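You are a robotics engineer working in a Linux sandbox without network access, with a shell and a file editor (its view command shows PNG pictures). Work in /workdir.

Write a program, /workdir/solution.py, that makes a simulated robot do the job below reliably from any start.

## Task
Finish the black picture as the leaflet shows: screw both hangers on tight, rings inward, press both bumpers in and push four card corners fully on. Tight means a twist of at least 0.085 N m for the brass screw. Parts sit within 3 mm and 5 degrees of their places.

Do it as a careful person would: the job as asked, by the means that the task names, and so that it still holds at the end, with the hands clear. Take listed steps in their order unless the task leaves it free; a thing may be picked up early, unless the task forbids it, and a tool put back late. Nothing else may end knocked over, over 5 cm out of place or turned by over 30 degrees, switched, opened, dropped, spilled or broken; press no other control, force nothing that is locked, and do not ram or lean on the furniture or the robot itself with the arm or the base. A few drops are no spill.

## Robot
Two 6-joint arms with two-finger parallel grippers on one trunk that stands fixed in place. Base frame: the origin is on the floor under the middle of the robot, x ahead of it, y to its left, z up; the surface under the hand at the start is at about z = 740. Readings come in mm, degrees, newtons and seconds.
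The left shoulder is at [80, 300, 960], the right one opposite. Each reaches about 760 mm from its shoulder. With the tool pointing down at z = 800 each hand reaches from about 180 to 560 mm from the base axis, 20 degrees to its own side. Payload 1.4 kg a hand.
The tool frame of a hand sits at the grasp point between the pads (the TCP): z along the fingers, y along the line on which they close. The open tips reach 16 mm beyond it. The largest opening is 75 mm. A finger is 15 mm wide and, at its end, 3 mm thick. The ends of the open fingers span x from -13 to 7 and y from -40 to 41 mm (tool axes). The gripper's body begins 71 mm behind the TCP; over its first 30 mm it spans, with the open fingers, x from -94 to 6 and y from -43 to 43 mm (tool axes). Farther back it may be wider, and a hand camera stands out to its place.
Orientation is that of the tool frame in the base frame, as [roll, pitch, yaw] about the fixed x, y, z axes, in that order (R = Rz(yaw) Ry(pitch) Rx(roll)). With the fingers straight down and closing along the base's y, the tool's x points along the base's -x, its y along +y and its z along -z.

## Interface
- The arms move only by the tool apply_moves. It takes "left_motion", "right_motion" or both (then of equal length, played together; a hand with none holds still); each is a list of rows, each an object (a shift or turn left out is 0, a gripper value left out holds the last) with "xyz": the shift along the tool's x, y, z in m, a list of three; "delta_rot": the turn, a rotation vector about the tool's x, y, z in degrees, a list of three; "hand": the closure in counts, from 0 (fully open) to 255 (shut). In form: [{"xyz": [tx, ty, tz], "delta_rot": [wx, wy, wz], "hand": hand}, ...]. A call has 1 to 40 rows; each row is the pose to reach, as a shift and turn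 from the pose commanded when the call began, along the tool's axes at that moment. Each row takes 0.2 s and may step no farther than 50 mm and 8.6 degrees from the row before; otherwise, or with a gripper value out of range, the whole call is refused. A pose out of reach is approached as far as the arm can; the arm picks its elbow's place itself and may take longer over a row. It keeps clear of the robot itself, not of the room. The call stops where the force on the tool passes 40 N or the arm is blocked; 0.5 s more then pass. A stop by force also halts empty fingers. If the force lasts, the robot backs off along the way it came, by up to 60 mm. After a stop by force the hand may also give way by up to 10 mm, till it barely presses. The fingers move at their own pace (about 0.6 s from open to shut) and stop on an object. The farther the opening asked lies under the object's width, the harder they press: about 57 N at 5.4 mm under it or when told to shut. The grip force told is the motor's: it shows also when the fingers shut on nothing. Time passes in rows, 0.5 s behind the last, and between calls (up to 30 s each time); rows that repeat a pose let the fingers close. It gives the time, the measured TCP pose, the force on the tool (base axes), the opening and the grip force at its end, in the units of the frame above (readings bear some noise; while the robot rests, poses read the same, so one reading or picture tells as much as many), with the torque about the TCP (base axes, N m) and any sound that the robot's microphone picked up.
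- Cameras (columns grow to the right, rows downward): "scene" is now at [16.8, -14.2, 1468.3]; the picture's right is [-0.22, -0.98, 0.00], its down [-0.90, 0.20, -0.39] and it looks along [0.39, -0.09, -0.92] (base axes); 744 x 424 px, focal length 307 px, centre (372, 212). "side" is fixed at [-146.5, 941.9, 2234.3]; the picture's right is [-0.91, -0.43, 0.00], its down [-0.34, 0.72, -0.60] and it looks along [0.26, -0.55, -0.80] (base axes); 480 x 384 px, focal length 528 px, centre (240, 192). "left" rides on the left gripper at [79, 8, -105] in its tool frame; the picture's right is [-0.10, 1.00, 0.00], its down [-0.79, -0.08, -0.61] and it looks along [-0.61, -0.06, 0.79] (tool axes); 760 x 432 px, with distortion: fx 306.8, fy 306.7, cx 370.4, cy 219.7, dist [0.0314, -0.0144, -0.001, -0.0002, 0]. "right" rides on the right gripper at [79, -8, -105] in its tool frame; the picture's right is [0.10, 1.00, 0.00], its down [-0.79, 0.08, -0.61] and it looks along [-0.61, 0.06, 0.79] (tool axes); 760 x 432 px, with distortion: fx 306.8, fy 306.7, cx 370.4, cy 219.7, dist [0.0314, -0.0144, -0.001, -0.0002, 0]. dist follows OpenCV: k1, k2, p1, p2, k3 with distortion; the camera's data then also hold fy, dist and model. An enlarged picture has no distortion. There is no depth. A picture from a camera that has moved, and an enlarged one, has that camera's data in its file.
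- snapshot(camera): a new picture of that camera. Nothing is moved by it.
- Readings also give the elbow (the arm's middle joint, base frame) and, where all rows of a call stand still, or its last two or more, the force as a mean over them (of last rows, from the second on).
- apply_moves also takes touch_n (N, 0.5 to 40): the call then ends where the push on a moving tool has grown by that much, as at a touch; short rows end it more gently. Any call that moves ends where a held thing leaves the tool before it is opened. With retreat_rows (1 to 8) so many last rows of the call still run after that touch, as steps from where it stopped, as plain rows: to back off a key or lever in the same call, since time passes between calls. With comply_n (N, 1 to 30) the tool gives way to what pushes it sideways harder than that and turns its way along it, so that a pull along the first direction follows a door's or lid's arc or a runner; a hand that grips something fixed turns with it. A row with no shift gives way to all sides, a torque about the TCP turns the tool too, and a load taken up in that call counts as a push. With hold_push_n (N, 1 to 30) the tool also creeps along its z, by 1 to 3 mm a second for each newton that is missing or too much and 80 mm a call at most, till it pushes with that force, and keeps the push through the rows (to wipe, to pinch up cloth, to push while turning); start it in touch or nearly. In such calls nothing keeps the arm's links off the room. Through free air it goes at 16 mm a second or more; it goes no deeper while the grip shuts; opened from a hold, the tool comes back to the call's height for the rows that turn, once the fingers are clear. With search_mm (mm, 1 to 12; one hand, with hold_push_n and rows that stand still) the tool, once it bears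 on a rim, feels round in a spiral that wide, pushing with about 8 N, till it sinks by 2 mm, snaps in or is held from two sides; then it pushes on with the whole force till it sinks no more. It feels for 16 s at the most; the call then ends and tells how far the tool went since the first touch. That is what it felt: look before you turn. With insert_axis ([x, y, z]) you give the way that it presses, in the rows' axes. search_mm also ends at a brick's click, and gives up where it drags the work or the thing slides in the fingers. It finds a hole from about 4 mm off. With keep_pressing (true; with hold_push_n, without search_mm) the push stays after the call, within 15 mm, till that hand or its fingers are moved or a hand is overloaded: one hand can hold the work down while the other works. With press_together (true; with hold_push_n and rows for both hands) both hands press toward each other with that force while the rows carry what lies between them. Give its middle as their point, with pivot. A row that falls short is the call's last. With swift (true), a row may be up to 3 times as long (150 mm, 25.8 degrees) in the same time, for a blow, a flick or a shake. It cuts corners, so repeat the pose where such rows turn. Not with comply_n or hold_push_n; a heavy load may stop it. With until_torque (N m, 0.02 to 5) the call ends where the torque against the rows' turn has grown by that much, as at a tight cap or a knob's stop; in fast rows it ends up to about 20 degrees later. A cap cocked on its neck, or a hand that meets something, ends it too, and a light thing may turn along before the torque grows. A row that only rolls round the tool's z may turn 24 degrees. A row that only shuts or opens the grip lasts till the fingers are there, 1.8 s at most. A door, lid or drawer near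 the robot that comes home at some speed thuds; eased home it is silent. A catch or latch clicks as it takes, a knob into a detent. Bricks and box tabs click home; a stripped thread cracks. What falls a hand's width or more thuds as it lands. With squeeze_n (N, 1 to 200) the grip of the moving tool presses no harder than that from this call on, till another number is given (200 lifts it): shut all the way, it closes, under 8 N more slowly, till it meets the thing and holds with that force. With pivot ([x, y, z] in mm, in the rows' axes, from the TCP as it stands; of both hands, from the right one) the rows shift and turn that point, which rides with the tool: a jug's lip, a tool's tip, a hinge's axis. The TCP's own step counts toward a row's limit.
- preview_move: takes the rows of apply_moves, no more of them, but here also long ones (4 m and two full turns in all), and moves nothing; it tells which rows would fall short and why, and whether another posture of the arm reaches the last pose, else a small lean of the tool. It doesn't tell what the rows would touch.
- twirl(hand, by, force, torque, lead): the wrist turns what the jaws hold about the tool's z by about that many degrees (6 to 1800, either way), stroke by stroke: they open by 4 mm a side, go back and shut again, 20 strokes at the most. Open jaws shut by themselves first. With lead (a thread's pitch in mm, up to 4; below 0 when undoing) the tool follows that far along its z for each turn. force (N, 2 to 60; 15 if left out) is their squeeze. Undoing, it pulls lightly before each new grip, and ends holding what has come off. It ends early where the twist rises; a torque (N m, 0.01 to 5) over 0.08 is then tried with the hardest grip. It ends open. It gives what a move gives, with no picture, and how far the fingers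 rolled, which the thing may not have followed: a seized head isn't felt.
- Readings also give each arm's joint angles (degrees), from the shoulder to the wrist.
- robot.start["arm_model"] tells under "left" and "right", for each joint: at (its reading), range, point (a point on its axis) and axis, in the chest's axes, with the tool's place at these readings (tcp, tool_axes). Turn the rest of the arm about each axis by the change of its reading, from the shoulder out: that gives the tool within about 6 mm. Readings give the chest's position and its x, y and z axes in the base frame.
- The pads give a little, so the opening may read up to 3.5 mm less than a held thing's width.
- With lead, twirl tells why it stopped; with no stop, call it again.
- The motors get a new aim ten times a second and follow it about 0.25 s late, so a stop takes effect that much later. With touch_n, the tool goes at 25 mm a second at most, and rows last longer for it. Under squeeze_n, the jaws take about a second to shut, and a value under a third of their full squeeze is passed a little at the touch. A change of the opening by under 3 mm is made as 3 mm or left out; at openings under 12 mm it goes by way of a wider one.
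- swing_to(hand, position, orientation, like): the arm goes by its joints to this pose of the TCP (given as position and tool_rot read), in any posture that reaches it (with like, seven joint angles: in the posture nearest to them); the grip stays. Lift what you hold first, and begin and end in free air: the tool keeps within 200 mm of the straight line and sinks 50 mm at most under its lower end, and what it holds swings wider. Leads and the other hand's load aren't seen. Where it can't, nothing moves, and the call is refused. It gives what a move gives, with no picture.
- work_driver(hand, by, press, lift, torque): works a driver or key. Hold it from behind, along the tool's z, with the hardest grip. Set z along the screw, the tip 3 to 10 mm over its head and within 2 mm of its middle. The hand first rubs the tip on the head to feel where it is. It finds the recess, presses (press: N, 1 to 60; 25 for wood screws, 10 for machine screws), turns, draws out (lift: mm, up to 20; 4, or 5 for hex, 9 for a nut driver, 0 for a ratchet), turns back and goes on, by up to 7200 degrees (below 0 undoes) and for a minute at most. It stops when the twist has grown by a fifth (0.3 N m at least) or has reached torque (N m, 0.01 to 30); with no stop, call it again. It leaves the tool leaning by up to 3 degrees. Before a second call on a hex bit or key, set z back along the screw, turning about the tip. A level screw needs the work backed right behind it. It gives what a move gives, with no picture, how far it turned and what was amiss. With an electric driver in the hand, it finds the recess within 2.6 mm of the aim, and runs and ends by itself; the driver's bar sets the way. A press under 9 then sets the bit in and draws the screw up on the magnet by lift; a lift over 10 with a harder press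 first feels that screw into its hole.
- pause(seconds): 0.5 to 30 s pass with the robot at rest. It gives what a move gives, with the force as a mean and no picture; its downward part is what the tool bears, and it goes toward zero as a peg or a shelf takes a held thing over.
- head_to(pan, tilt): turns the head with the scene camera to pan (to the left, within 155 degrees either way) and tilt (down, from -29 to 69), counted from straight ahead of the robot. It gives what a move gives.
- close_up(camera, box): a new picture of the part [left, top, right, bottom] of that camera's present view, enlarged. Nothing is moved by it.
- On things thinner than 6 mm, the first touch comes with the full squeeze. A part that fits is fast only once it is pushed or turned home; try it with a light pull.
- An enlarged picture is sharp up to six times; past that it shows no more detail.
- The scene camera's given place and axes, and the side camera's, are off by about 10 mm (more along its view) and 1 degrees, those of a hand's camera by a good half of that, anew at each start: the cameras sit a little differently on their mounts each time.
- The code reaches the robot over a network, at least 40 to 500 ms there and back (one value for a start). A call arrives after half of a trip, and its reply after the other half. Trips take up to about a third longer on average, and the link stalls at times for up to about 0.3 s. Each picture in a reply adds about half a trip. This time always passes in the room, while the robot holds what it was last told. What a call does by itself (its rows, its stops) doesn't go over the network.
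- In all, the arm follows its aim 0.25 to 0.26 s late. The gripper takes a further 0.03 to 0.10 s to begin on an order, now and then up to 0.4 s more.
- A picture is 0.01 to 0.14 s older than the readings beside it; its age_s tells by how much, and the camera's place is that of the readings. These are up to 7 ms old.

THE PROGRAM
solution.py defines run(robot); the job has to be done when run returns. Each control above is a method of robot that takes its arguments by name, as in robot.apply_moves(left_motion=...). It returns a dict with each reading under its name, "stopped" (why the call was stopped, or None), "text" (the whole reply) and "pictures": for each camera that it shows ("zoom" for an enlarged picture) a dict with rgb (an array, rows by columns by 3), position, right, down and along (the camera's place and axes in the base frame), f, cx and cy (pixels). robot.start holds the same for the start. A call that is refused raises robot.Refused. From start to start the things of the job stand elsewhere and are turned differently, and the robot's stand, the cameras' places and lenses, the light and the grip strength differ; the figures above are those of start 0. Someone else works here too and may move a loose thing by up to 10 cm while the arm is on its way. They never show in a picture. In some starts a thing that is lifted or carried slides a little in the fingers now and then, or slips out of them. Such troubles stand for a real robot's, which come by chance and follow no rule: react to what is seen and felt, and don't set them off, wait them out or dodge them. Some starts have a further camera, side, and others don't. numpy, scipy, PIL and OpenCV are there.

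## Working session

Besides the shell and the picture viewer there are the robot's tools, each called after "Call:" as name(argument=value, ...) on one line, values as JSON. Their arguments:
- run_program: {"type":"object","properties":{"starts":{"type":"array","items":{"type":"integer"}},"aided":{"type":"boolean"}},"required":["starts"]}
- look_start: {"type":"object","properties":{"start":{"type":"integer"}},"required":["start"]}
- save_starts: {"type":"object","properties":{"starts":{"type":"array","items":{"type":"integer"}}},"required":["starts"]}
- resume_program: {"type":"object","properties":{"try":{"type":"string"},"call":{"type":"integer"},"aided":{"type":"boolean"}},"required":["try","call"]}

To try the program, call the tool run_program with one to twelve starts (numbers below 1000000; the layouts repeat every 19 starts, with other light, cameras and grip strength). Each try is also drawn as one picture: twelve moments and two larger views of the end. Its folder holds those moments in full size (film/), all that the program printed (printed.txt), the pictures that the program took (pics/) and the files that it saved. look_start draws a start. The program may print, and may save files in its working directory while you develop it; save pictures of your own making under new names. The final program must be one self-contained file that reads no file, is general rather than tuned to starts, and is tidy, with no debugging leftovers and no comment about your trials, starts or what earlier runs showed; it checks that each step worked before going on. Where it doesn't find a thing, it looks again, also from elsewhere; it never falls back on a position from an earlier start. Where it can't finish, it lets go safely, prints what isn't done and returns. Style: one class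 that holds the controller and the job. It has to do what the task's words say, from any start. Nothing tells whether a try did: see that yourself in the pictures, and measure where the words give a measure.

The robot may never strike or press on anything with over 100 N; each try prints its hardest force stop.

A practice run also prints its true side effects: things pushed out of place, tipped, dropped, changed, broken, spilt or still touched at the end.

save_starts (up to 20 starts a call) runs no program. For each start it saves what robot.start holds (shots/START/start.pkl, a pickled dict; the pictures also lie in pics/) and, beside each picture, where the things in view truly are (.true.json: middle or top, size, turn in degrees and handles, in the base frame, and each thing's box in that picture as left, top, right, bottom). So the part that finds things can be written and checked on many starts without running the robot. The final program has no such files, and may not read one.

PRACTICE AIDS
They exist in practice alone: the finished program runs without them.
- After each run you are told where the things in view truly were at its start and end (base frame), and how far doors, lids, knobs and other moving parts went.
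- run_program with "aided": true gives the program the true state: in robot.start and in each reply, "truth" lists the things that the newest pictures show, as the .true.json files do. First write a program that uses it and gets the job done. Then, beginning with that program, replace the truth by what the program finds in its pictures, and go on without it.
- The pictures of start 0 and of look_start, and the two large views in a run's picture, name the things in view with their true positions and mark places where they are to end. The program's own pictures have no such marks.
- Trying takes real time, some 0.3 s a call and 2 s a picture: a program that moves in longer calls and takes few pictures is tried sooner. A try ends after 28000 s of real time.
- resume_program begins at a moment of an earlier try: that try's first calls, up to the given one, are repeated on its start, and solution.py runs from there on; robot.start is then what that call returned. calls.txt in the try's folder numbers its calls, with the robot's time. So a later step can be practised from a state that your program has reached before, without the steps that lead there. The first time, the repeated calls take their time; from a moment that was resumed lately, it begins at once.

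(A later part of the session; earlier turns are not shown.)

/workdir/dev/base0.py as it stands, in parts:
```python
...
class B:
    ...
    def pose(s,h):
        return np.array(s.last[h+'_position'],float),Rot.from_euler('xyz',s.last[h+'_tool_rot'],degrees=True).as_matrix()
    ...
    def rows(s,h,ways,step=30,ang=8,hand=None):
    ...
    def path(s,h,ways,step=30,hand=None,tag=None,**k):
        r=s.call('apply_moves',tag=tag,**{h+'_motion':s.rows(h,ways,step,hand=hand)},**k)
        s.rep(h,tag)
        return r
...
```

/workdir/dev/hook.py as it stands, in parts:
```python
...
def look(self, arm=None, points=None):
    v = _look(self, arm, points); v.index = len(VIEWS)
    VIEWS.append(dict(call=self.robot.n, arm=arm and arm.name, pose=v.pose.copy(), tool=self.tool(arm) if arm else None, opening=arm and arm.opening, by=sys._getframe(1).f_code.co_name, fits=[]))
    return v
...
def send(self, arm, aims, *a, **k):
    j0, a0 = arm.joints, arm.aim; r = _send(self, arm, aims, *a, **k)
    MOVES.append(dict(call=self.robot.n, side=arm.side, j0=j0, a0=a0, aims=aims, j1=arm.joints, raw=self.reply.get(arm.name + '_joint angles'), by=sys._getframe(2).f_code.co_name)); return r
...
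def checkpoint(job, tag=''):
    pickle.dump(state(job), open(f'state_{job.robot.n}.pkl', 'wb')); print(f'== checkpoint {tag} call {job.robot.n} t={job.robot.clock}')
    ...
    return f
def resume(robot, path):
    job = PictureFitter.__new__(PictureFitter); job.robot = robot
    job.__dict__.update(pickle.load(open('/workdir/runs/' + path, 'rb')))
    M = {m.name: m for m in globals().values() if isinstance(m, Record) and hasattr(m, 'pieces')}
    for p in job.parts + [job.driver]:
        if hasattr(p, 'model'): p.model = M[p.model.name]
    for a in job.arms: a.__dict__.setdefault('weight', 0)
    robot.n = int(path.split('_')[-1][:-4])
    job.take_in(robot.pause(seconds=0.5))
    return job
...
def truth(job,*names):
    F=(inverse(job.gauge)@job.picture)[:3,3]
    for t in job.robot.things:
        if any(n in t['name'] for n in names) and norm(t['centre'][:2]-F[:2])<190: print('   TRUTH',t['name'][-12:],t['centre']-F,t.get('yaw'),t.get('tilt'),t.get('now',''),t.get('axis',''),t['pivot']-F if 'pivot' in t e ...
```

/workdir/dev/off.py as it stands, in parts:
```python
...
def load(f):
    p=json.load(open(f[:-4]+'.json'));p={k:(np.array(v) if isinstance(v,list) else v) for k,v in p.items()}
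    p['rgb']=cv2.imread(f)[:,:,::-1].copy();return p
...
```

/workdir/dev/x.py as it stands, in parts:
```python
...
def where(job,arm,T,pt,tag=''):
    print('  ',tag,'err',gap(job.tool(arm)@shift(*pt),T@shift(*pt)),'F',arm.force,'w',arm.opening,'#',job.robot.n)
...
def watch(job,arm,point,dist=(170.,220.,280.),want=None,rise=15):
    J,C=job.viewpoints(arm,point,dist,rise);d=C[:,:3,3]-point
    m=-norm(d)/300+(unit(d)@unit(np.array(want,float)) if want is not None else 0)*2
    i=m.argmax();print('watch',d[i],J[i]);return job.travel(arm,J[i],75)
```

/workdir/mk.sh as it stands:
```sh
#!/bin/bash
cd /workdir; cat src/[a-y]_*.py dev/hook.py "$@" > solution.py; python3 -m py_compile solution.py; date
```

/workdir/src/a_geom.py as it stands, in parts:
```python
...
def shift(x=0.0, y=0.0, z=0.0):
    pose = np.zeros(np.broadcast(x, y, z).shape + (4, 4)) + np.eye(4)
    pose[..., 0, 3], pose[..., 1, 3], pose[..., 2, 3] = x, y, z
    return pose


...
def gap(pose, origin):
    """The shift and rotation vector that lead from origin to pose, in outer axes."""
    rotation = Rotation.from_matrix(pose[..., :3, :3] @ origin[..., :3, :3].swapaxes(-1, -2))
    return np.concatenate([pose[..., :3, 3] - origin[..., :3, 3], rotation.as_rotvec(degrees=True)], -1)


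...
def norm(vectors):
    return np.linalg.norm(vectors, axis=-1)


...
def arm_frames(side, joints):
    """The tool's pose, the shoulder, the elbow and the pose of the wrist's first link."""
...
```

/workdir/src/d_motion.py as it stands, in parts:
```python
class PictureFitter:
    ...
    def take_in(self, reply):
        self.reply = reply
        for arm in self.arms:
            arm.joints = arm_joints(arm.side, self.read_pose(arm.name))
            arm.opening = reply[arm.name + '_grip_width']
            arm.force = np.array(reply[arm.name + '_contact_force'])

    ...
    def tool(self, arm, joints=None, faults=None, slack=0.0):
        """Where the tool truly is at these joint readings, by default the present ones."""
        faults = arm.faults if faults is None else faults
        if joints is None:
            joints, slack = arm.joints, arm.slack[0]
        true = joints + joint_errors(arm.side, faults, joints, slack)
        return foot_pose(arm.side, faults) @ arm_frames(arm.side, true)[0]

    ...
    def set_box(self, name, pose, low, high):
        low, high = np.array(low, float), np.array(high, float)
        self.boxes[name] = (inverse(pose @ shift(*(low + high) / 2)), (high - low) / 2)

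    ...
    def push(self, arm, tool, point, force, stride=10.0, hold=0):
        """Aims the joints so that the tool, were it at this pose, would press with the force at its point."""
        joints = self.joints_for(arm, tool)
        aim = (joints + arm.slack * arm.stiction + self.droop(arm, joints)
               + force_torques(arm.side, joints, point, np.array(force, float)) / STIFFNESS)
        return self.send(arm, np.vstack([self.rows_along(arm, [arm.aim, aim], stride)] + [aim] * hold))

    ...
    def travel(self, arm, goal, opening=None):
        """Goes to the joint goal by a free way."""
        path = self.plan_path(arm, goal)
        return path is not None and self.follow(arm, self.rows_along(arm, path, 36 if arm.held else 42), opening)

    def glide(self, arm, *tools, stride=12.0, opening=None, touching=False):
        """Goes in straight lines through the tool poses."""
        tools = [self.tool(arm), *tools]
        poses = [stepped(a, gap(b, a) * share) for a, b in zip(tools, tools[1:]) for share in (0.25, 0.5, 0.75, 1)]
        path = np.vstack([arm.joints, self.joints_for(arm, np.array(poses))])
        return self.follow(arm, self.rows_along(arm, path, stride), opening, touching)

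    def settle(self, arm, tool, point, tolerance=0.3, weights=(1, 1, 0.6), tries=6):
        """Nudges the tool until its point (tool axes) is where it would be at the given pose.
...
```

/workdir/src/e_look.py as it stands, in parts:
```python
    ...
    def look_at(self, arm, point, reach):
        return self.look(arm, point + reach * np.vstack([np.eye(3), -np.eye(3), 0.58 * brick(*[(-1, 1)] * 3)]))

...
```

View /tmp/m.png

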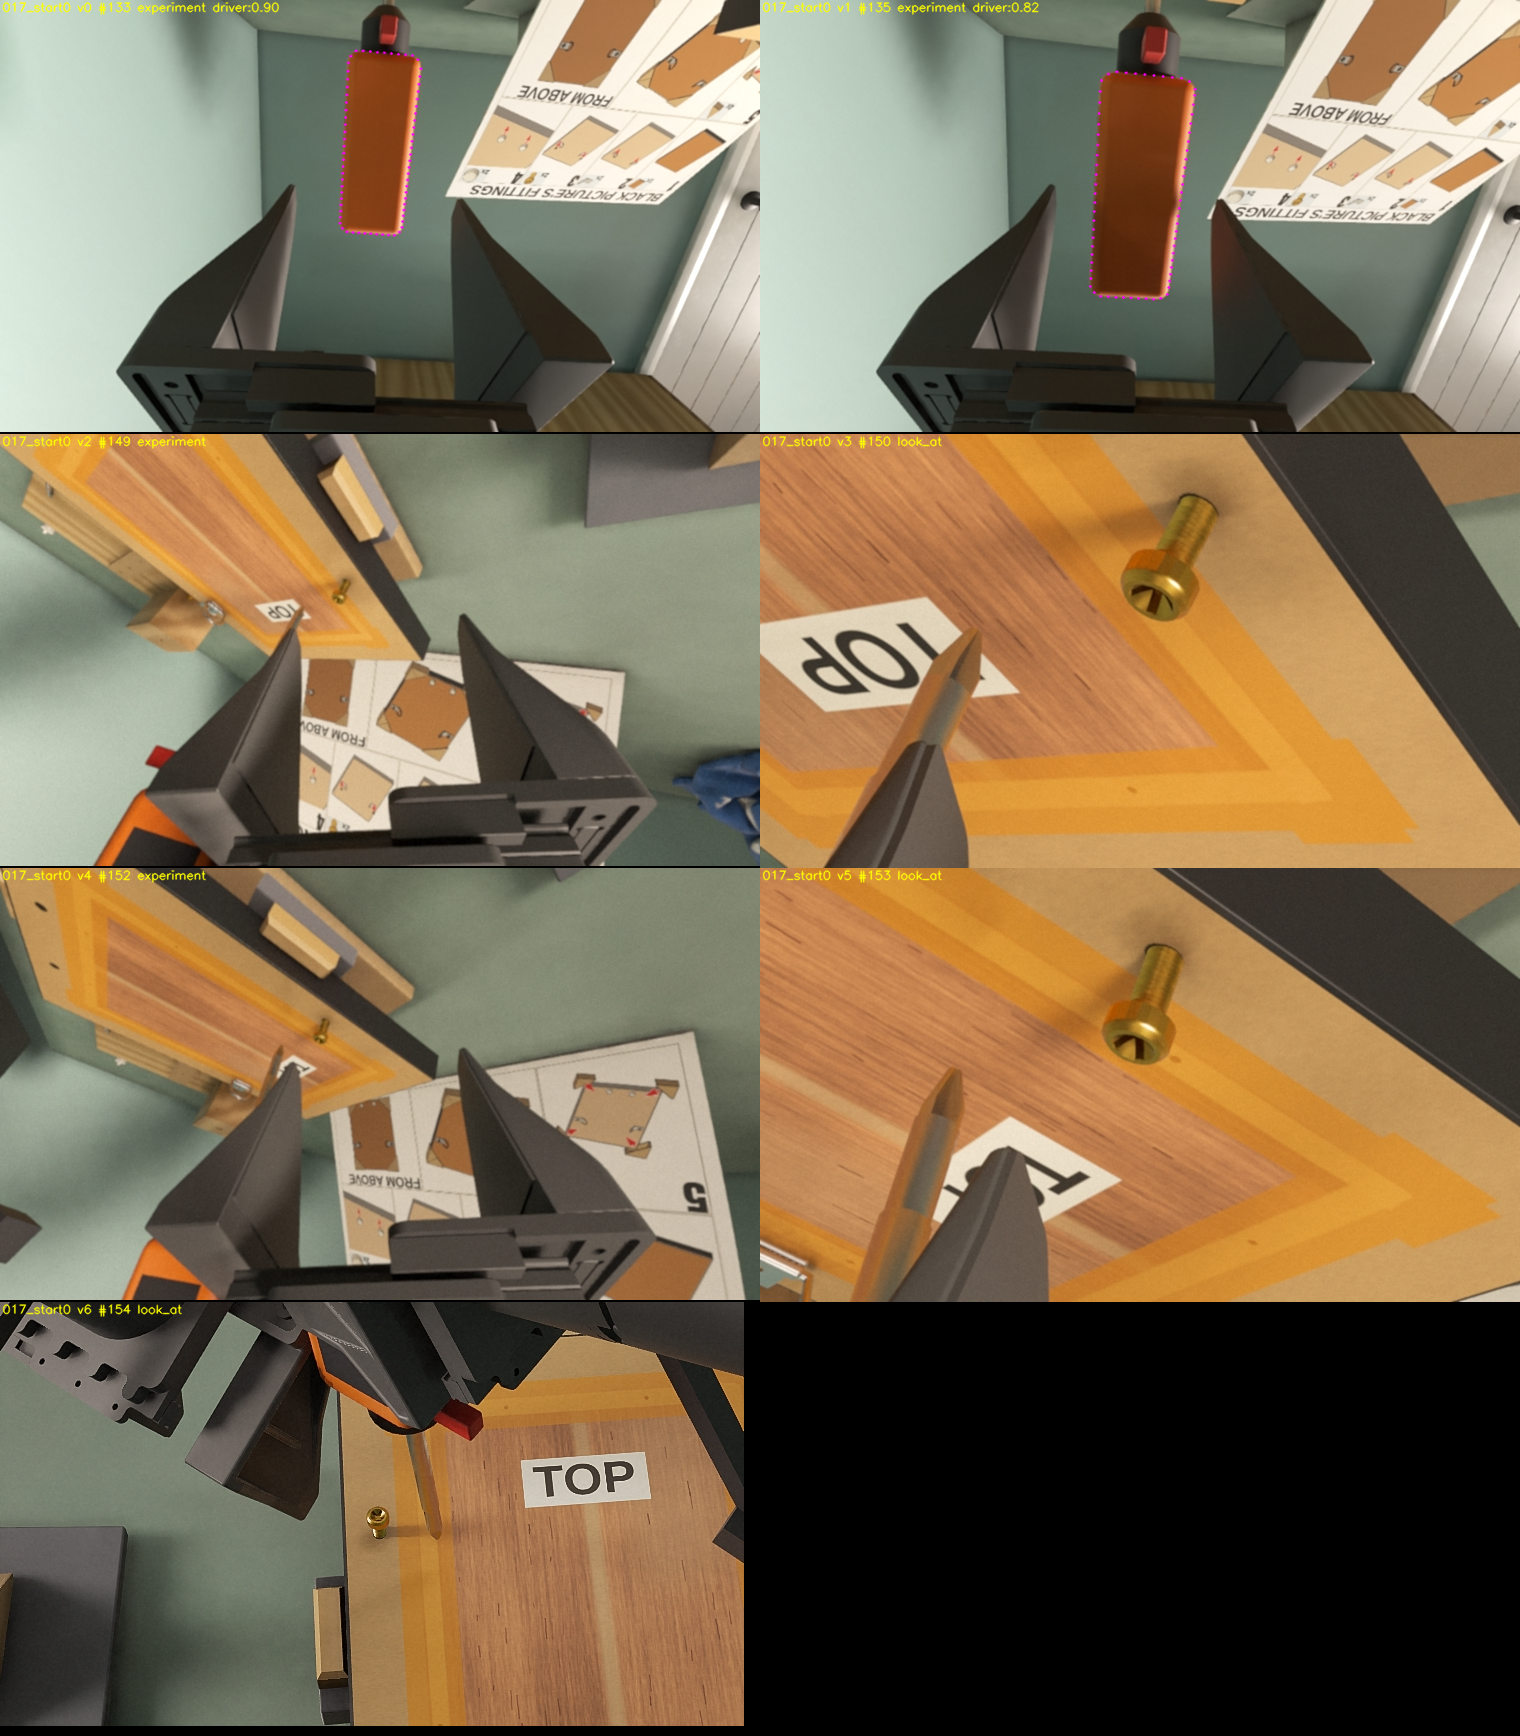

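```bash
cd /workdir && python3 - <<'E'
s=open('dev/hook.py').read()
s=s.replace("def resume(robot, path):","def resume(robot, path, call=None):").replace("robot.n = int(path.split('_')[-1][:-4])","robot.n = call or int(path.split('_')[-1][:-4])")
open('dev/hook.py','w').write(s)
E
cat >> dev/x.py <<'E'
def true_of(job,name):
    return [t for t in job.robot.things if name in t['name']]
E
cat > dev/e14.py <<'E'
def experiment(robot):
    job=resume(robot,'017_start0/state_154.pkl',147);arm,left=job.arms;P={p.name:p for p in job.parts};left.aim=left.joints
    T=job.T;pt=arm.grip[:3,3];G=P['screw 0'].pose@shift(z=16)
    job.look();truth(job,'shaft','screw');where(job,arm,shift(z=20)@T,pt)
    job.set_box('driver',G,(-40,-40,0),(40,40,260))
    watch(job,left,G[:3,3],(280.,330.),want=(-.3,1,.4),rise=22);job.look(left);truth(job,'shaft','screw');where(job,arm,shift(z=20)@T,pt)
    scr=min(true_of(job,'brass'),key=lambda t:-t['centre'][1])['centre']
    def off(): return np.array(true_of(job,'shaft')[0]['pivot'])-scr-(0,0,8)
    T=shift(*-off())@job.tool(arm)
    job.glide(arm,shift(z=4)@T);print(job.settle(arm,shift(z=3)@T,pt,.5,(1,1,.3),10))
    job.look_at(left,G[:3,3],20);print(off());job.look_at(None,G[:3,3],20);job.T=T;checkpoint(job)
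    for F in (2,5,8,12,16,16):
        z=min(-2,gap(job.tool(arm)@shift(*pt),T@shift(*pt))[2]) if F>12 else -2
        job.push(arm,shift(z=z)@T,pt,(0,0,-F),hold=3);where(job,arm,T,pt,F);job.look_at(left,G[:3,3],20);truth(job,'shaft','screw');print(job.reply['right_wrist_torque'],robot.clock)
    checkpoint(job)
E
./mk.sh dev/x.py dev/e14.py
```

```text
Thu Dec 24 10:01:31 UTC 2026
```

Call:
resume_program(try="017_start0", call=147, aided=true)

```text
start 0: the program ran to its end; ended at 198 s after 2 calls; force stops 0; side effects: hang tools power is still touched; picture: runs/018_start0/film.png
truly, at the start (base frame, mm): corner protector middle [275.0, 308.0, 754.0], turned 175.0 degrees; corner protector middle [267.0, 208.0, 754.0], turned 175.0 degrees; corner protector middle [382.0, 199.0, 754.0], turned 175.0 degrees; corner protector middle [391.0, 298.0, 754.0], turned 175.0 degrees; strap hanger middle [227.0, -336.0, 762.0], turned 23.0 degrees; strap hanger middle [274.0, -434.0, 762.0], turned 14.0 degrees; brass screw middle [311.0, -306.0, 759.0], turned 37.0 degrees; wall bumper middle [441.0, -325.0, 759.0], turned -62.0 degrees; brass screw middle [408.0, -333.0, 759.0], turned 83.0 degrees; wall bumper middle [249.0, -518.0, 748.0], turned -101.0 degrees; electric cross screwdriver middle [430.0, -410.0, 910.0], turned -90.0 degrees; way bar (green end pushed in: it drives in; red: o middle [425.0, -410.0, 859.0], slid to 5.0 (shut -5.0, open 5.0); black picture frame middle [350.0, -66.0, 813.0], turned -90.0 degrees; corner board middle [329.0, 253.0, 745.0], turned -95.0 degrees; electric cross screwdriver shaft middle [430.0, -411.0, 806.0], turned to -0.0 degrees (shut 0.0, open 360.0); picture cradle middle [350.0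, -66.0, 777.0], turned -90.0 degrees
truly, at the end (base frame, mm): corner protector middle [275.0, 308.0, 754.0], turned 175.0 degrees; corner protector middle [267.0, 208.0, 754.0], turned 175.0 degrees; corner protector middle [382.0, 199.0, 754.0], turned 175.0 degrees; corner protector middle [391.0, 298.0, 754.0], turned 175.0 degrees; strap hanger middle [227.0, -336.0, 762.0], turned 23.0 degrees; strap hanger middle [385.0, -149.0, 835.0], turned 88.0 degrees; wall bumper middle [249.0, -518.0, 748.0], turned -101.0 degrees; electric cross screwdriver middle [386.0, 19.0, 1013.0], turned -40.0 degrees; way bar (green end pushed in: it drives in; red: o middle [382.0, 15.0, 962.0], slid to 5.0 (shut -5.0, open 5.0); electric cross screwdriver shaft middle [386.0, 19.0, 909.0], turned to -0.1 degrees (shut 0.0, open 360.0); black picture frame middle [350.0, -67.0, 813.0], turned -91.0 degrees; picture cradle middle [350.0, -66.0, 777.0], turned -90.0 degrees; hanger leaflet middle [669.0, -67.0, 873.0], turned -100.0 degrees; corner board middle [329.0, 253.0, 745.0], turned -95.0 degrees
truly, parts that move: way bar (green end pushed in: it drives in; red: o slides from -5 (shut) to 5 (open) mm: 5 at the start, 5 to 5 on the way, 5 at the end; electric cross screwdriver shaft turns from 0 (shut) to 360 (open) degrees: -0 at the start, -0.1 to -0 on the way, -0.1 at the end
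EXC
```

```bash
cd /workdir && cat runs/018*/out.txt; python3 show.py '018*' 3 0.7 1:10
```

```text
   TRUTH brass screw [36. 84.  7.] 49.0 0   
   TRUTH  screwdriver [ 36.  85. 189.] -40.0 0   
   TRUTH driver shaft [36. 85. 85.] None None -0.1 [0.0, 0.0, 1.0] [36. 85. 36.]
    err [-1.35 -1.81  1.1  -0.58  0.14 -0.07] F [-0.2  0.1 -2.1] w 41.7 # 149
Traceback (most recent call last):
  File "solution.py", line 1121, in run
    try: experiment(spy)
         ~~~~~~~~~~^^^^^
  File "solution.py", line 1211, in experiment
    watch(job,left,G[:3,3],(280.,330.),want=(-.3,1,.4),rise=22);job.look(left);truth(job,'shaft','screw');where(job,arm,shift(z=20)@T,pt)
    ~~~~~^^^^^^^^^^^^^^^^^^^^^^^^^^^^^^^^^^^^^^^^^^^^^^^^^^^^^^
  File "solution.py", line 1203, in watch
    i=m.argmax();print('watch',d[i],J[i]);return job.travel(arm,J[i],75)
ValueError: attempt to get argmax of an empty sequence
wall 3.677074670791626 cpu 0.449121505 views 1Traceback (most recent call last):
  File "/workdir/show.py", line 21, in <module>
    tile(ims,int(A[2]),'/tmp/m.png')
    ~~~~^^^^^^^^^^^^^^^^^^^^^^^^^^^^
  File "<string>", line 17, in tile
ValueError: max() iterable argument is empty
```

View /tmp/m.png

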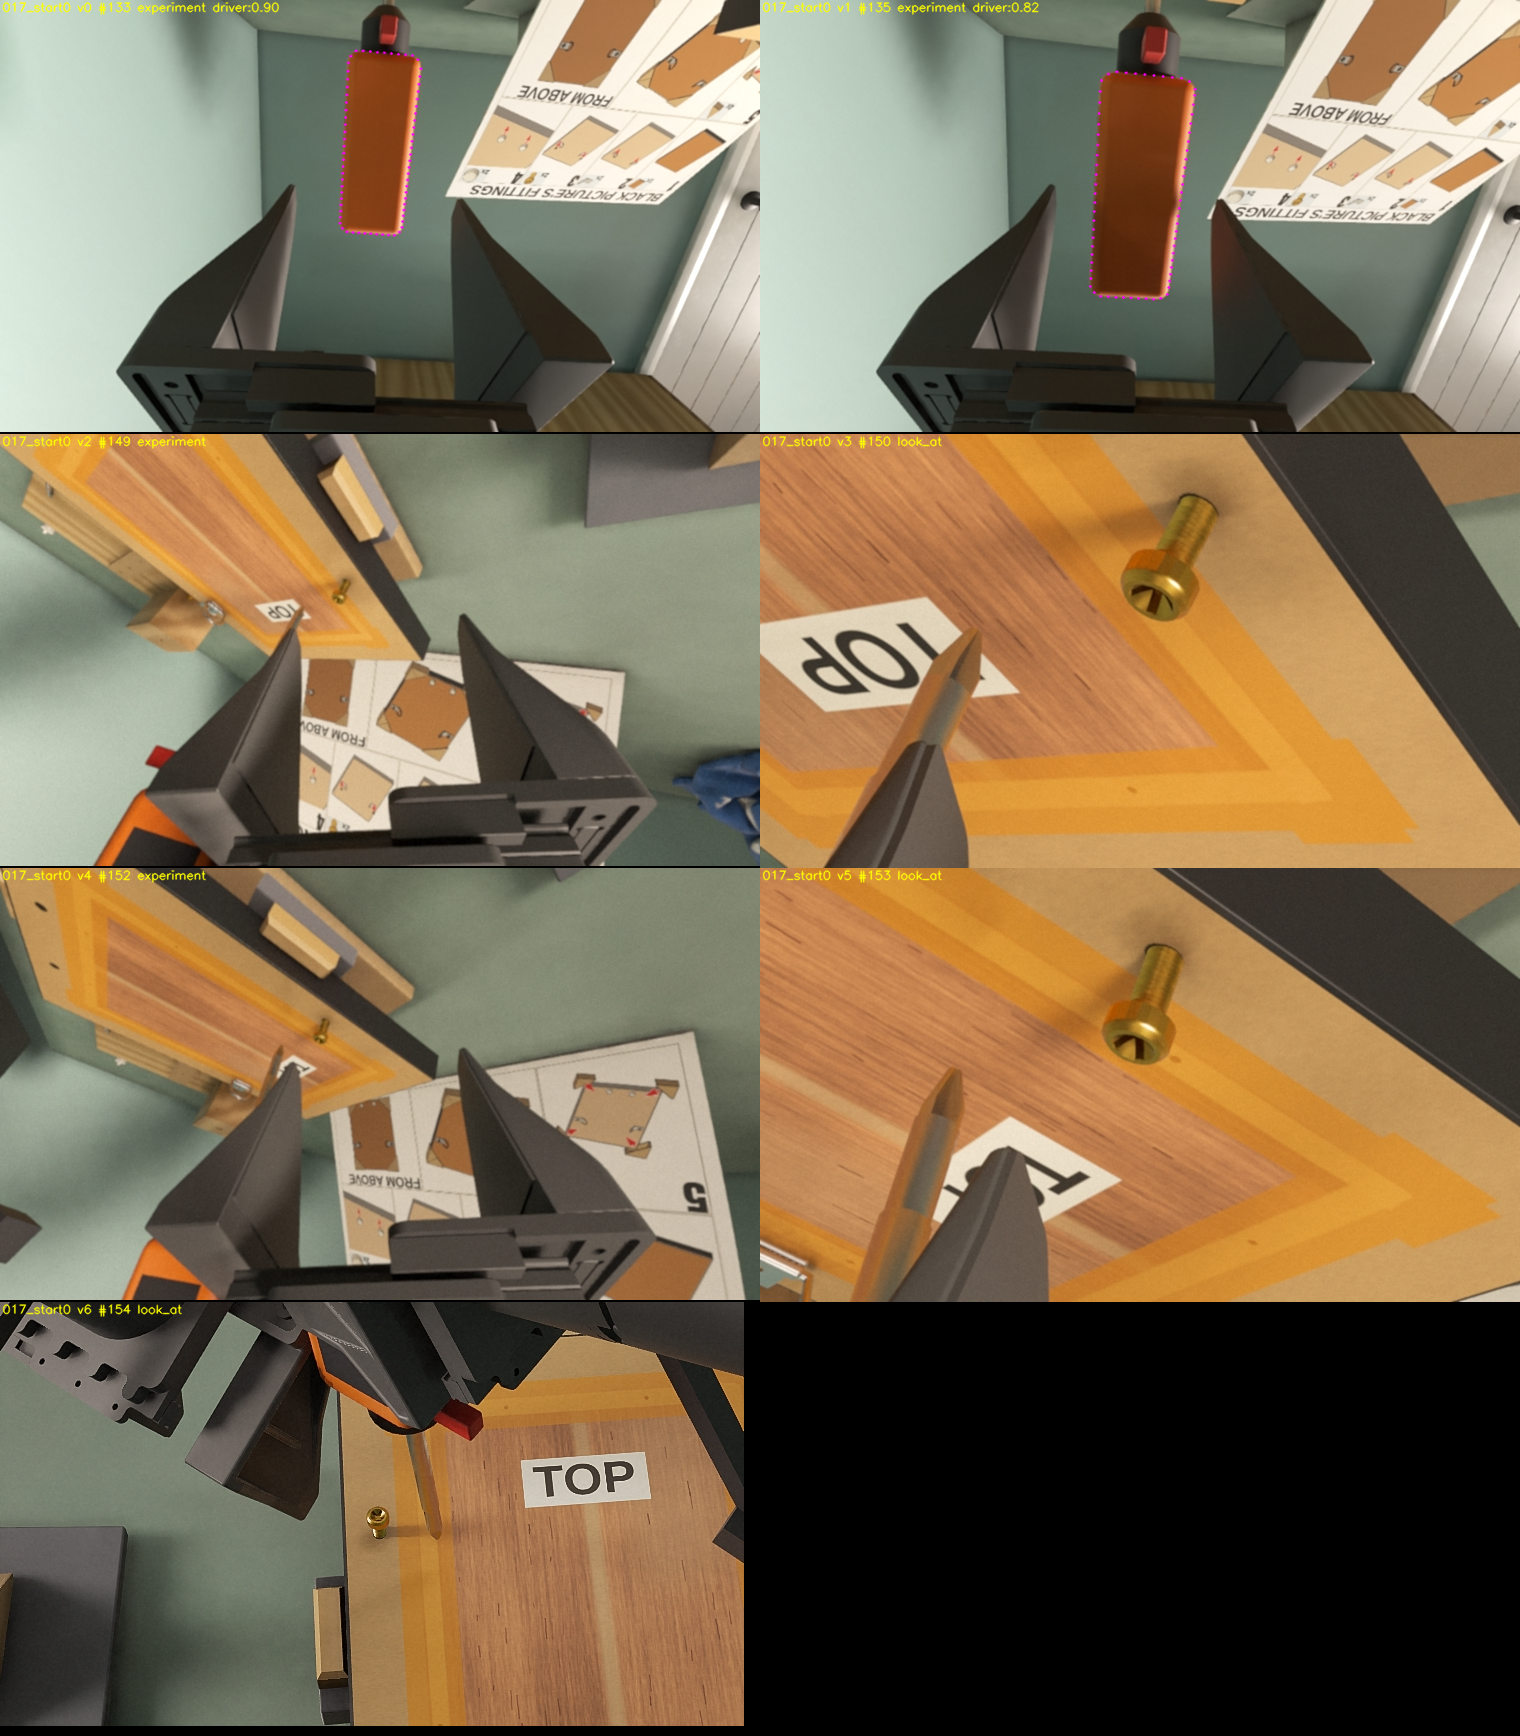

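```bash
cd /workdir && sed -i "s/J,C=job.viewpoints(arm,point,dist,rise);d=/J,C=job.viewpoints(arm,point,dist,rise,('driver',));d=/" dev/x.py && ./mk.sh dev/x.py dev/e14.py
```

```text
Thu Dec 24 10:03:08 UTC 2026
```

Call:
resume_program(try="017_start0", call=147, aided=true)

```text
start 0: the program ran to its end; ended at 229 s after 25 calls; force stops 0; side effects: hang tools power is still touched; picture: runs/019_start0/film.png
truly, at the start (base frame, mm): corner protector middle [275.0, 308.0, 754.0], turned 175.0 degrees; corner protector middle [267.0, 208.0, 754.0], turned 175.0 degrees; corner protector middle [382.0, 199.0, 754.0], turned 175.0 degrees; corner protector middle [391.0, 298.0, 754.0], turned 175.0 degrees; strap hanger middle [227.0, -336.0, 762.0], turned 23.0 degrees; strap hanger middle [274.0, -434.0, 762.0], turned 14.0 degrees; brass screw middle [311.0, -306.0, 759.0], turned 37.0 degrees; wall bumper middle [441.0, -325.0, 759.0], turned -62.0 degrees; brass screw middle [408.0, -333.0, 759.0], turned 83.0 degrees; wall bumper middle [249.0, -518.0, 748.0], turned -101.0 degrees; electric cross screwdriver middle [430.0, -410.0, 910.0], turned -90.0 degrees; way bar (green end pushed in: it drives in; red: o middle [425.0, -410.0, 859.0], slid to 5.0 (shut -5.0, open 5.0); black picture frame middle [350.0, -66.0, 813.0], turned -90.0 degrees; corner board middle [329.0, 253.0, 745.0], turned -95.0 degrees; electric cross screwdriver shaft middle [430.0, -411.0, 806.0], turned to -0.0 degrees (shut 0.0, open 360.0); picture cradle middle [350.0, -66.0, 777.0], turned -90.0 degrees
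truly, at the end (base frame, mm): corner protector middle [275.0, 308.0, 754.0], turned 175.0 degrees; corner protector middle [267.0, 208.0, 754.0], turned 175.0 degrees; corner protector middle [382.0, 199.0, 754.0], turned 175.0 degrees; corner protector middle [391.0, 298.0, 754.0], turned 175.0 degrees; strap hanger middle [227.0, -336.0, 762.0], turned 23.0 degrees; strap hanger middle [384.0, -150.0, 835.0], turned 87.0 degrees; brass screw middle [386.0, 18.0, 821.0], turned 40.0 degrees; wall bumper middle [249.0, -518.0, 748.0], turned -101.0 degrees; electric cross screwdriver middle [382.0, 19.0, 979.0], turned -38.0 degrees; way bar (green end pushed in: it drives in; red: o middle [381.0, 15.0, 929.0], slid to 5.0 (shut -5.0, open 5.0); electric cross screwdriver shaft middle [385.0, 18.0, 876.0], turned to -2357.0 degrees (shut 0.0, open 360.0); black picture frame middle [350.0, -66.0, 813.0], turned -91.0 degrees; corner board middle [329.0, 253.0, 745.0], turned -95.0 degrees; picture cradle middle [350.0, -66.0, 777.0], turned -90.0 degrees; hanger leaflet middle [669.0, -67.0, 873.0], turned -100.0 degrees
truly, parts that move: way bar (green end pushed in: it drives in; red: o slides from -5 (shut) to 5 (open) mm: 5 at the start, 5 to 5 on the way, 5 at the end; electric cross screwdriver shaft turns from 0 (shut) to 360 (open) degrees: -0 at the start, -2357 to -0 on the way, -2357 at the end
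```

```bash
cd /workdir && cat runs/019*/out.txt; python3 show.py '019*' 3 0.6 1:10
```

```text
   TRUTH  screwdriver [ 36.  85. 189.] -40.0 0   
   TRUTH driver shaft [36. 85. 85.] None None -0.1 [0.0, 0.0, 1.0] [36. 85. 36.]
    err [-1.35 -1.81  1.1  -0.58  0.14 -0.07] F [-0.2  0.1 -2.1] w 41.7 # 149
watch [-86.79 238.46 118.33] [ -9.61  -1.07 122.39  28.21 -46.01 -21.05]
   TRUTH brass screw [36. 84.  7.] 49.0 0   
   TRUTH  screwdriver [ 36.  85. 189.] -40.0 0   
   TRUTH driver shaft [36. 85. 85.] None None -0.1 [0.0, 0.0, 1.0] [36. 85. 36.]
    err [-1.45 -1.81  0.9  -0.58  0.14 -0.07] F [ 0.  -0.9 -2.9] w 41.7 # 151
0.4377568334721112
[-1.  1.  2.]
== checkpoint  call 160 t=209.1
   2 err [-2.17 -2.04 -0.57 -0.19 -0.06  0.46] F [-1.5 -1.2 -1.3] w 41.7 # 161
   TRUTH brass screw [36. 84.  7.] 57.0 1   
   TRUTH  screwdriver [ 34.  82. 168.] -40.0 0   
   TRUTH driver shaft [34. 82. 64.] None None -0.1 [0.0, 0.0, 1.0] [34. 82. 15.]
[-0.01, 0.05, -0.03] 212.0
   5 err [-4.13 -0.85 -1.96 -0.23  0.19  0.53] F [-3.1 -3.2  0.4] w 41.7 # 163
   TRUTH brass screw [36. 84.  7.] 15.0 0   
   TRUTH  screwdriver [ 33.  83. 168.] -40.0 0   
   TRUTH driver shaft [33. 83. 64.] None None -47.9 [0.0, 0.0, 1.0] [33. 83. 15.]
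[0.05, 0.06, 0.08] 215.0
   8 err [-1.8  -1.71 -4.53 -0.46 -0.03  0.19] F [0.4 0.7 2. ] w 41.7 # 165
   TRUTH brass screw [36. 84.  6.] -81.0 0   
   TRUTH  screwdriver [ 34.  84. 165.] -40.0 0   
   TRUTH driver shaft [35. 84. 62.] None None -153.6 [-0.01, 0.0, 1.0] [36. 84. 12.]
[0.35, -0.28, 0.0] 217.7
   12 err [-1.82 -2.85 -6.95 -0.79  0.21  0.4 ] F [1.5 2.7 5.6] w 41.7 # 167
   TRUTH brass screw [36. 84.  5.] -31.0 0   
   TRUTH  screwdriver [ 35.  84. 164.] -40.0 0   
   TRUTH driver shaft [35. 84. 60.] None None -465.9 [-0.01, 0.0, 1.0] [36. 84. 11.]
[0.43, -0.39, -0.01] 220.5
   >> #169 stops so far: 1
   >> #169 stopped in row 9 (right hand): the arm was blocked; the commanded pose is now the measured one
   16 err [ 1.4   0.92 -7.05 -0.15 -0.42  0.34] F [-0.3 -1.4  0.5] w 41.9 # 169
   TRUTH brass screw [36. 84.  0.] 9.0 0   
   TRUTH  screwdriver [ 36.  86. 161.] -39.0 1   
   TRUTH driver shaft [37. 86. 58.] None None -1521.9 [-0.01, 0.0, 1.0] [38. 86.  8.]
[0.03, -0.06, 0.01] 223.9
   >> #171 heard: click
   >> #171 stops so far: 2
   >> #171 stopped in row 17 (right hand): the arm was blocked; the commanded pose is now the measured one
   16 err [ -1.88  -2.73 -12.88  -1.18  -0.36   1.86] F [ 0.6 -0.4 -2. ] w 41.7 # 171
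   TRUTH brass screw [36. 84. -3.] 41.0 0   
   TRUTH  screwdriver [ 32.  85. 155.] -38.0 1   
   TRUTH driver shaft [35. 84. 52.] None None -2357.0 [-0.02, 0.01, 1.0] [36. 84.  2.]
[0.23, -0.21, 0.07] 228.9
== checkpoint  call 172 t=228.9
wall 77.38483810424805 cpu 0.802597907 views 10
```

View /tmp/m.png

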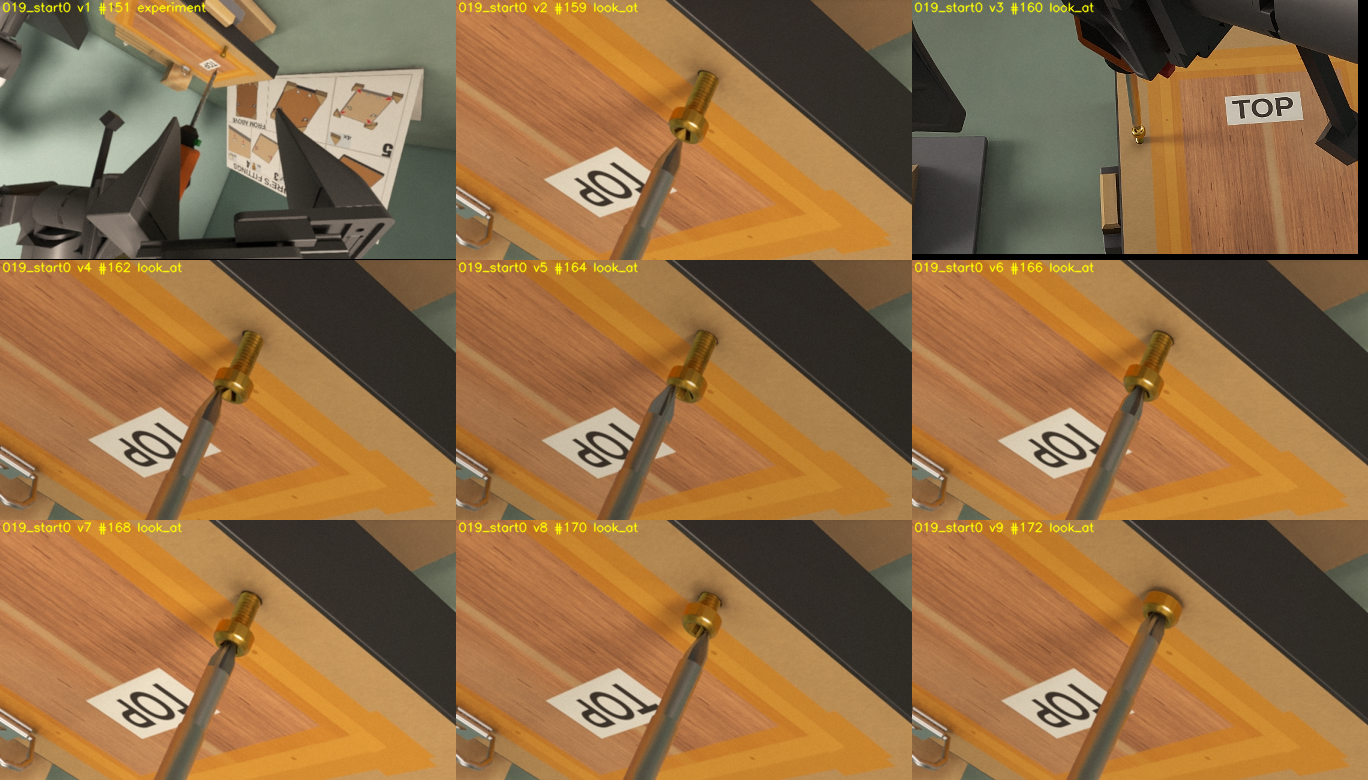

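```bash
cd /workdir && python3 - <<'E'
exec(open('/workdir/dev/lib.py').read())
for m in pickle.load(open('runs/019_start0/moves.pkl','rb')):
    if m['call']>160:
        T=arm_frames(-1,m['aims'])[0];t=arm_frames(-1,m['j1'])[0];print(m['call'],len(T),m['aims'][-1]-m['j1'],gap(T[-1],t),norm(gap(T,t)[:,:3]).round())
E
grep -h ">>" runs/00[2-6]*/printed.txt | sort | uniq -c | sort -rn | head -20; cat dev/e3.py | head -40
```

```text
161 7 [ 0.04  0.06 -0.3  -2.02 -0.27 -0.11] [ 4.4   3.51  9.24  1.52 -1.66 -0.25] [30. 23. 15. 11. 11. 11. 11.]
163 8 [-0.21  0.85  0.59  1.42 -0.3   0.22] [ -1.94  -5.44 -16.13  -2.15   1.89  -0.4 ] [ 8.  3.  7. 13. 17. 17. 17. 17.]
165 8 [-0.23  1.34  1.36  5.46  0.01  0.17] [-12.73 -14.21 -39.07  -5.61   5.91  -0.14] [19. 26. 33. 39. 43. 43. 43. 43.]
167 8 [-0.06  2.22  2.72  9.88 -0.5   0.13] [-27.57 -27.89 -68.46 -10.24  10.7   -0.43] [45. 55. 65. 75. 79. 79. 79. 79.]
169 9 [-0.22  3.54  4.29 14.96 -0.56  0.43] [ -45.55  -46.52 -102.19  -15.84   16.34   -0.46] [ 84.  92. 101. 109. 117. 121. 121. 121. 121.]
171 17 [-0.01  3.71  3.49 15.   -1.97 -1.04] [-42.37 -45.48 -97.45 -15.2   16.33  -2.24] [  3.   7.  17.  26.  36.  45.  55.  64.  74.  83.  93. 102. 112. 116. 116. 116. 116.]
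def run(robot):
    b=C(robot);h='right'
    for P,yaws in (([227,-336,760],(23,-67)),([311,-306,759],(0,)),([441,-325,759],(-30,)),([249,-518,748],(0,))):
        for yw in yaws:
            for tilt,off in ((28,[10,0,28]),(-25,[-8,0,50])):
                if tilt<0 and (P[0]>400 or yw==-67 or P[2]<750):continue
                R=rz(yw)@ry(-tilt)@DOWN
                p=np.array(P)-R@off+[0,0,20 if tilt>0 else 0]
                b.tgo(h,p+[0,0,60],R);b.tgo(h,p,R);b.zoom(h,P,45)
                b.tgo(h,p+[0,0,60],R)
    b.tgo(h,[250,-450,950],DOWN)
    R=ry(-45)@DOWN
    b.tgo(h,[320,-410,950],R);b.call('snapshot',camera=h)
    b.tgo(h,[320,-300,950],R)
    R=rz(-70)@ry(-40)@DOWN
    b.tgo(h,[390,-305,940],R);b.call('snapshot',camera=h)
    b.tgo(h,[330,-100,940],DOWN)
    R=rz(-90)@ry(-35)@DOWN
    b.tgo('left',[330,10,985],R);b.zoom('left',[330,-100,965],80);b.zoom('left',[330,-63,940],36)
    b.tgo('left',[300,280,980],DOWN)
    R=rz(-90)@ry(-25)@DOWN
    b.tgo('left',[275,330,830],R);b.zoom('left',[275,308,770],100)
    b.tgo('left',[300,330,980],DOWN)
    rng=np.random.default_rng(0)
    for k in range(6):
        c=np.array([350,-130,880.])+rng.uniform(-30,30,3)*[1,1,.5]
        cmd=c.copy()
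        if k%2:
            ways=[(c+d,DOWN) for d in np.array([[6,6,8],[-5,-5,-6],[4,4,4],[-3,-3,-3],[2,2,2],[-1,-1,-1],[0,0,0]])]
            b.path(h,ways,tag='dither')
        else: b.path(h,[(c,DOWN)]*3,tag='plain')
        for i in range(4):
            e=b.pose(h)[0]-c;print('   E',e);cmd=cmd-e*.8;b.path(h,[(cmd,DOWN)]*(1+k//2))
        print('   E',b.pose(h)[0]-c)
    b.save()
```

```bash
cd /workdir && cat > dev/e15.py <<'E'
def experiment(robot):
    job=resume(robot,'013_start0/state_33.pkl');arm,left=job.arms
    rng=np.random.default_rng(0)
    for J in ([25.,24,104,47,10,60],[30.,38,85,20,10,20]):
        job.travel(arm,np.array(J)-[0,3,0,0,0,0]);a0=arm.aim.copy();j0=arm.joints.copy();print('slack',arm.slack,arm.stiction)
        def go(rows,tag=''):
            job.send(arm,a0+np.array(rows)*np.ones(6));print(tag,np.round(rows[-1],2),arm.joints-j0,arm.joints-arm.aim)
        for d in list(np.arange(1,11)*.15)+list(1.5-np.arange(1,15)*.15): go([[d]])
        job.take_in(robot.pause(seconds=5));print('pause',arm.joints-j0)
        for k in range(6):
            c=rng.uniform(-.5,.5);n=(6,6,12,12,18,18)[k]
            go([[c+a*(-1)**i] for i,a in enumerate(np.linspace(1.,0.1,n)) for _ in range(2)]+[[c]],f'dither{n}')
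E
./mk.sh dev/x.py dev/e15.py
```

```text
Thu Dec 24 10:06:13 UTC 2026
```

Call:
resume_program(try="013_start0", call=33)

```text
start 0: the program ran to its end; ended at 190 s after 65 calls; force stops 0; side effects: none; picture: runs/020_start0/film.png
truly, at the start (base frame, mm): corner protector middle [275.0, 308.0, 754.0], turned 175.0 degrees; corner protector middle [267.0, 208.0, 754.0], turned 175.0 degrees; corner protector middle [382.0, 199.0, 754.0], turned 175.0 degrees; corner protector middle [391.0, 298.0, 754.0], turned 175.0 degrees; strap hanger middle [227.0, -336.0, 762.0], turned 23.0 degrees; strap hanger middle [274.0, -434.0, 762.0], turned 14.0 degrees; brass screw middle [311.0, -306.0, 759.0], turned 37.0 degrees; wall bumper middle [441.0, -325.0, 759.0], turned -62.0 degrees; brass screw middle [408.0, -333.0, 759.0], turned 83.0 degrees; wall bumper middle [249.0, -518.0, 748.0], turned -101.0 degrees; electric cross screwdriver middle [430.0, -410.0, 910.0], turned -90.0 degrees; way bar (green end pushed in: it drives in; red: o middle [425.0, -410.0, 859.0], slid to 5.0 (shut -5.0, open 5.0); black picture frame middle [350.0, -66.0, 813.0], turned -90.0 degrees; corner board middle [329.0, 253.0, 745.0], turned -95.0 degrees; electric cross screwdriver shaft middle [430.0, -411.0, 806.0], turned to -0.0 degrees (shut 0.0, open 360.0); picture cradle middle [350.0, -66.0, 777.0], turned -90.0 degrees
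truly, at the end (base frame, mm): corner protector middle [275.0, 308.0, 754.0], turned 175.0 degrees; corner protector middle [267.0, 208.0, 754.0], turned 175.0 degrees; corner protector middle [382.0, 199.0, 754.0], turned 175.0 degrees; corner protector middle [391.0, 298.0, 754.0], turned 175.0 degrees; strap hanger middle [227.0, -336.0, 762.0], turned 23.0 degrees; wall bumper middle [441.0, -325.0, 759.0], turned -62.0 degrees; hanger leaflet middle [669.0, -67.0, 873.0], turned -100.0 degrees; black picture frame middle [350.0, -66.0, 813.0], turned -90.0 degrees; picture cradle middle [350.0, -66.0, 777.0], turned -90.0 degrees; corner board middle [329.0, 253.0, 745.0], turned -95.0 degrees; tool block middle [430.0, -411.0, 786.0], turned -90.0 degrees; hanger board middle [345.0, -381.0, 748.0], turned -90.0 degrees
truly, parts that move: way bar (green end pushed in: it drives in; red: o slides from -5 (shut) to 5 (open) mm: 5 at the start, 5 to 5 on the way, 5 at the end; electric cross screwdriver shaft turns from 0 (shut) to 360 (open) degrees: -0 at the start, -0 to -0 on the way, -0 at the end
```

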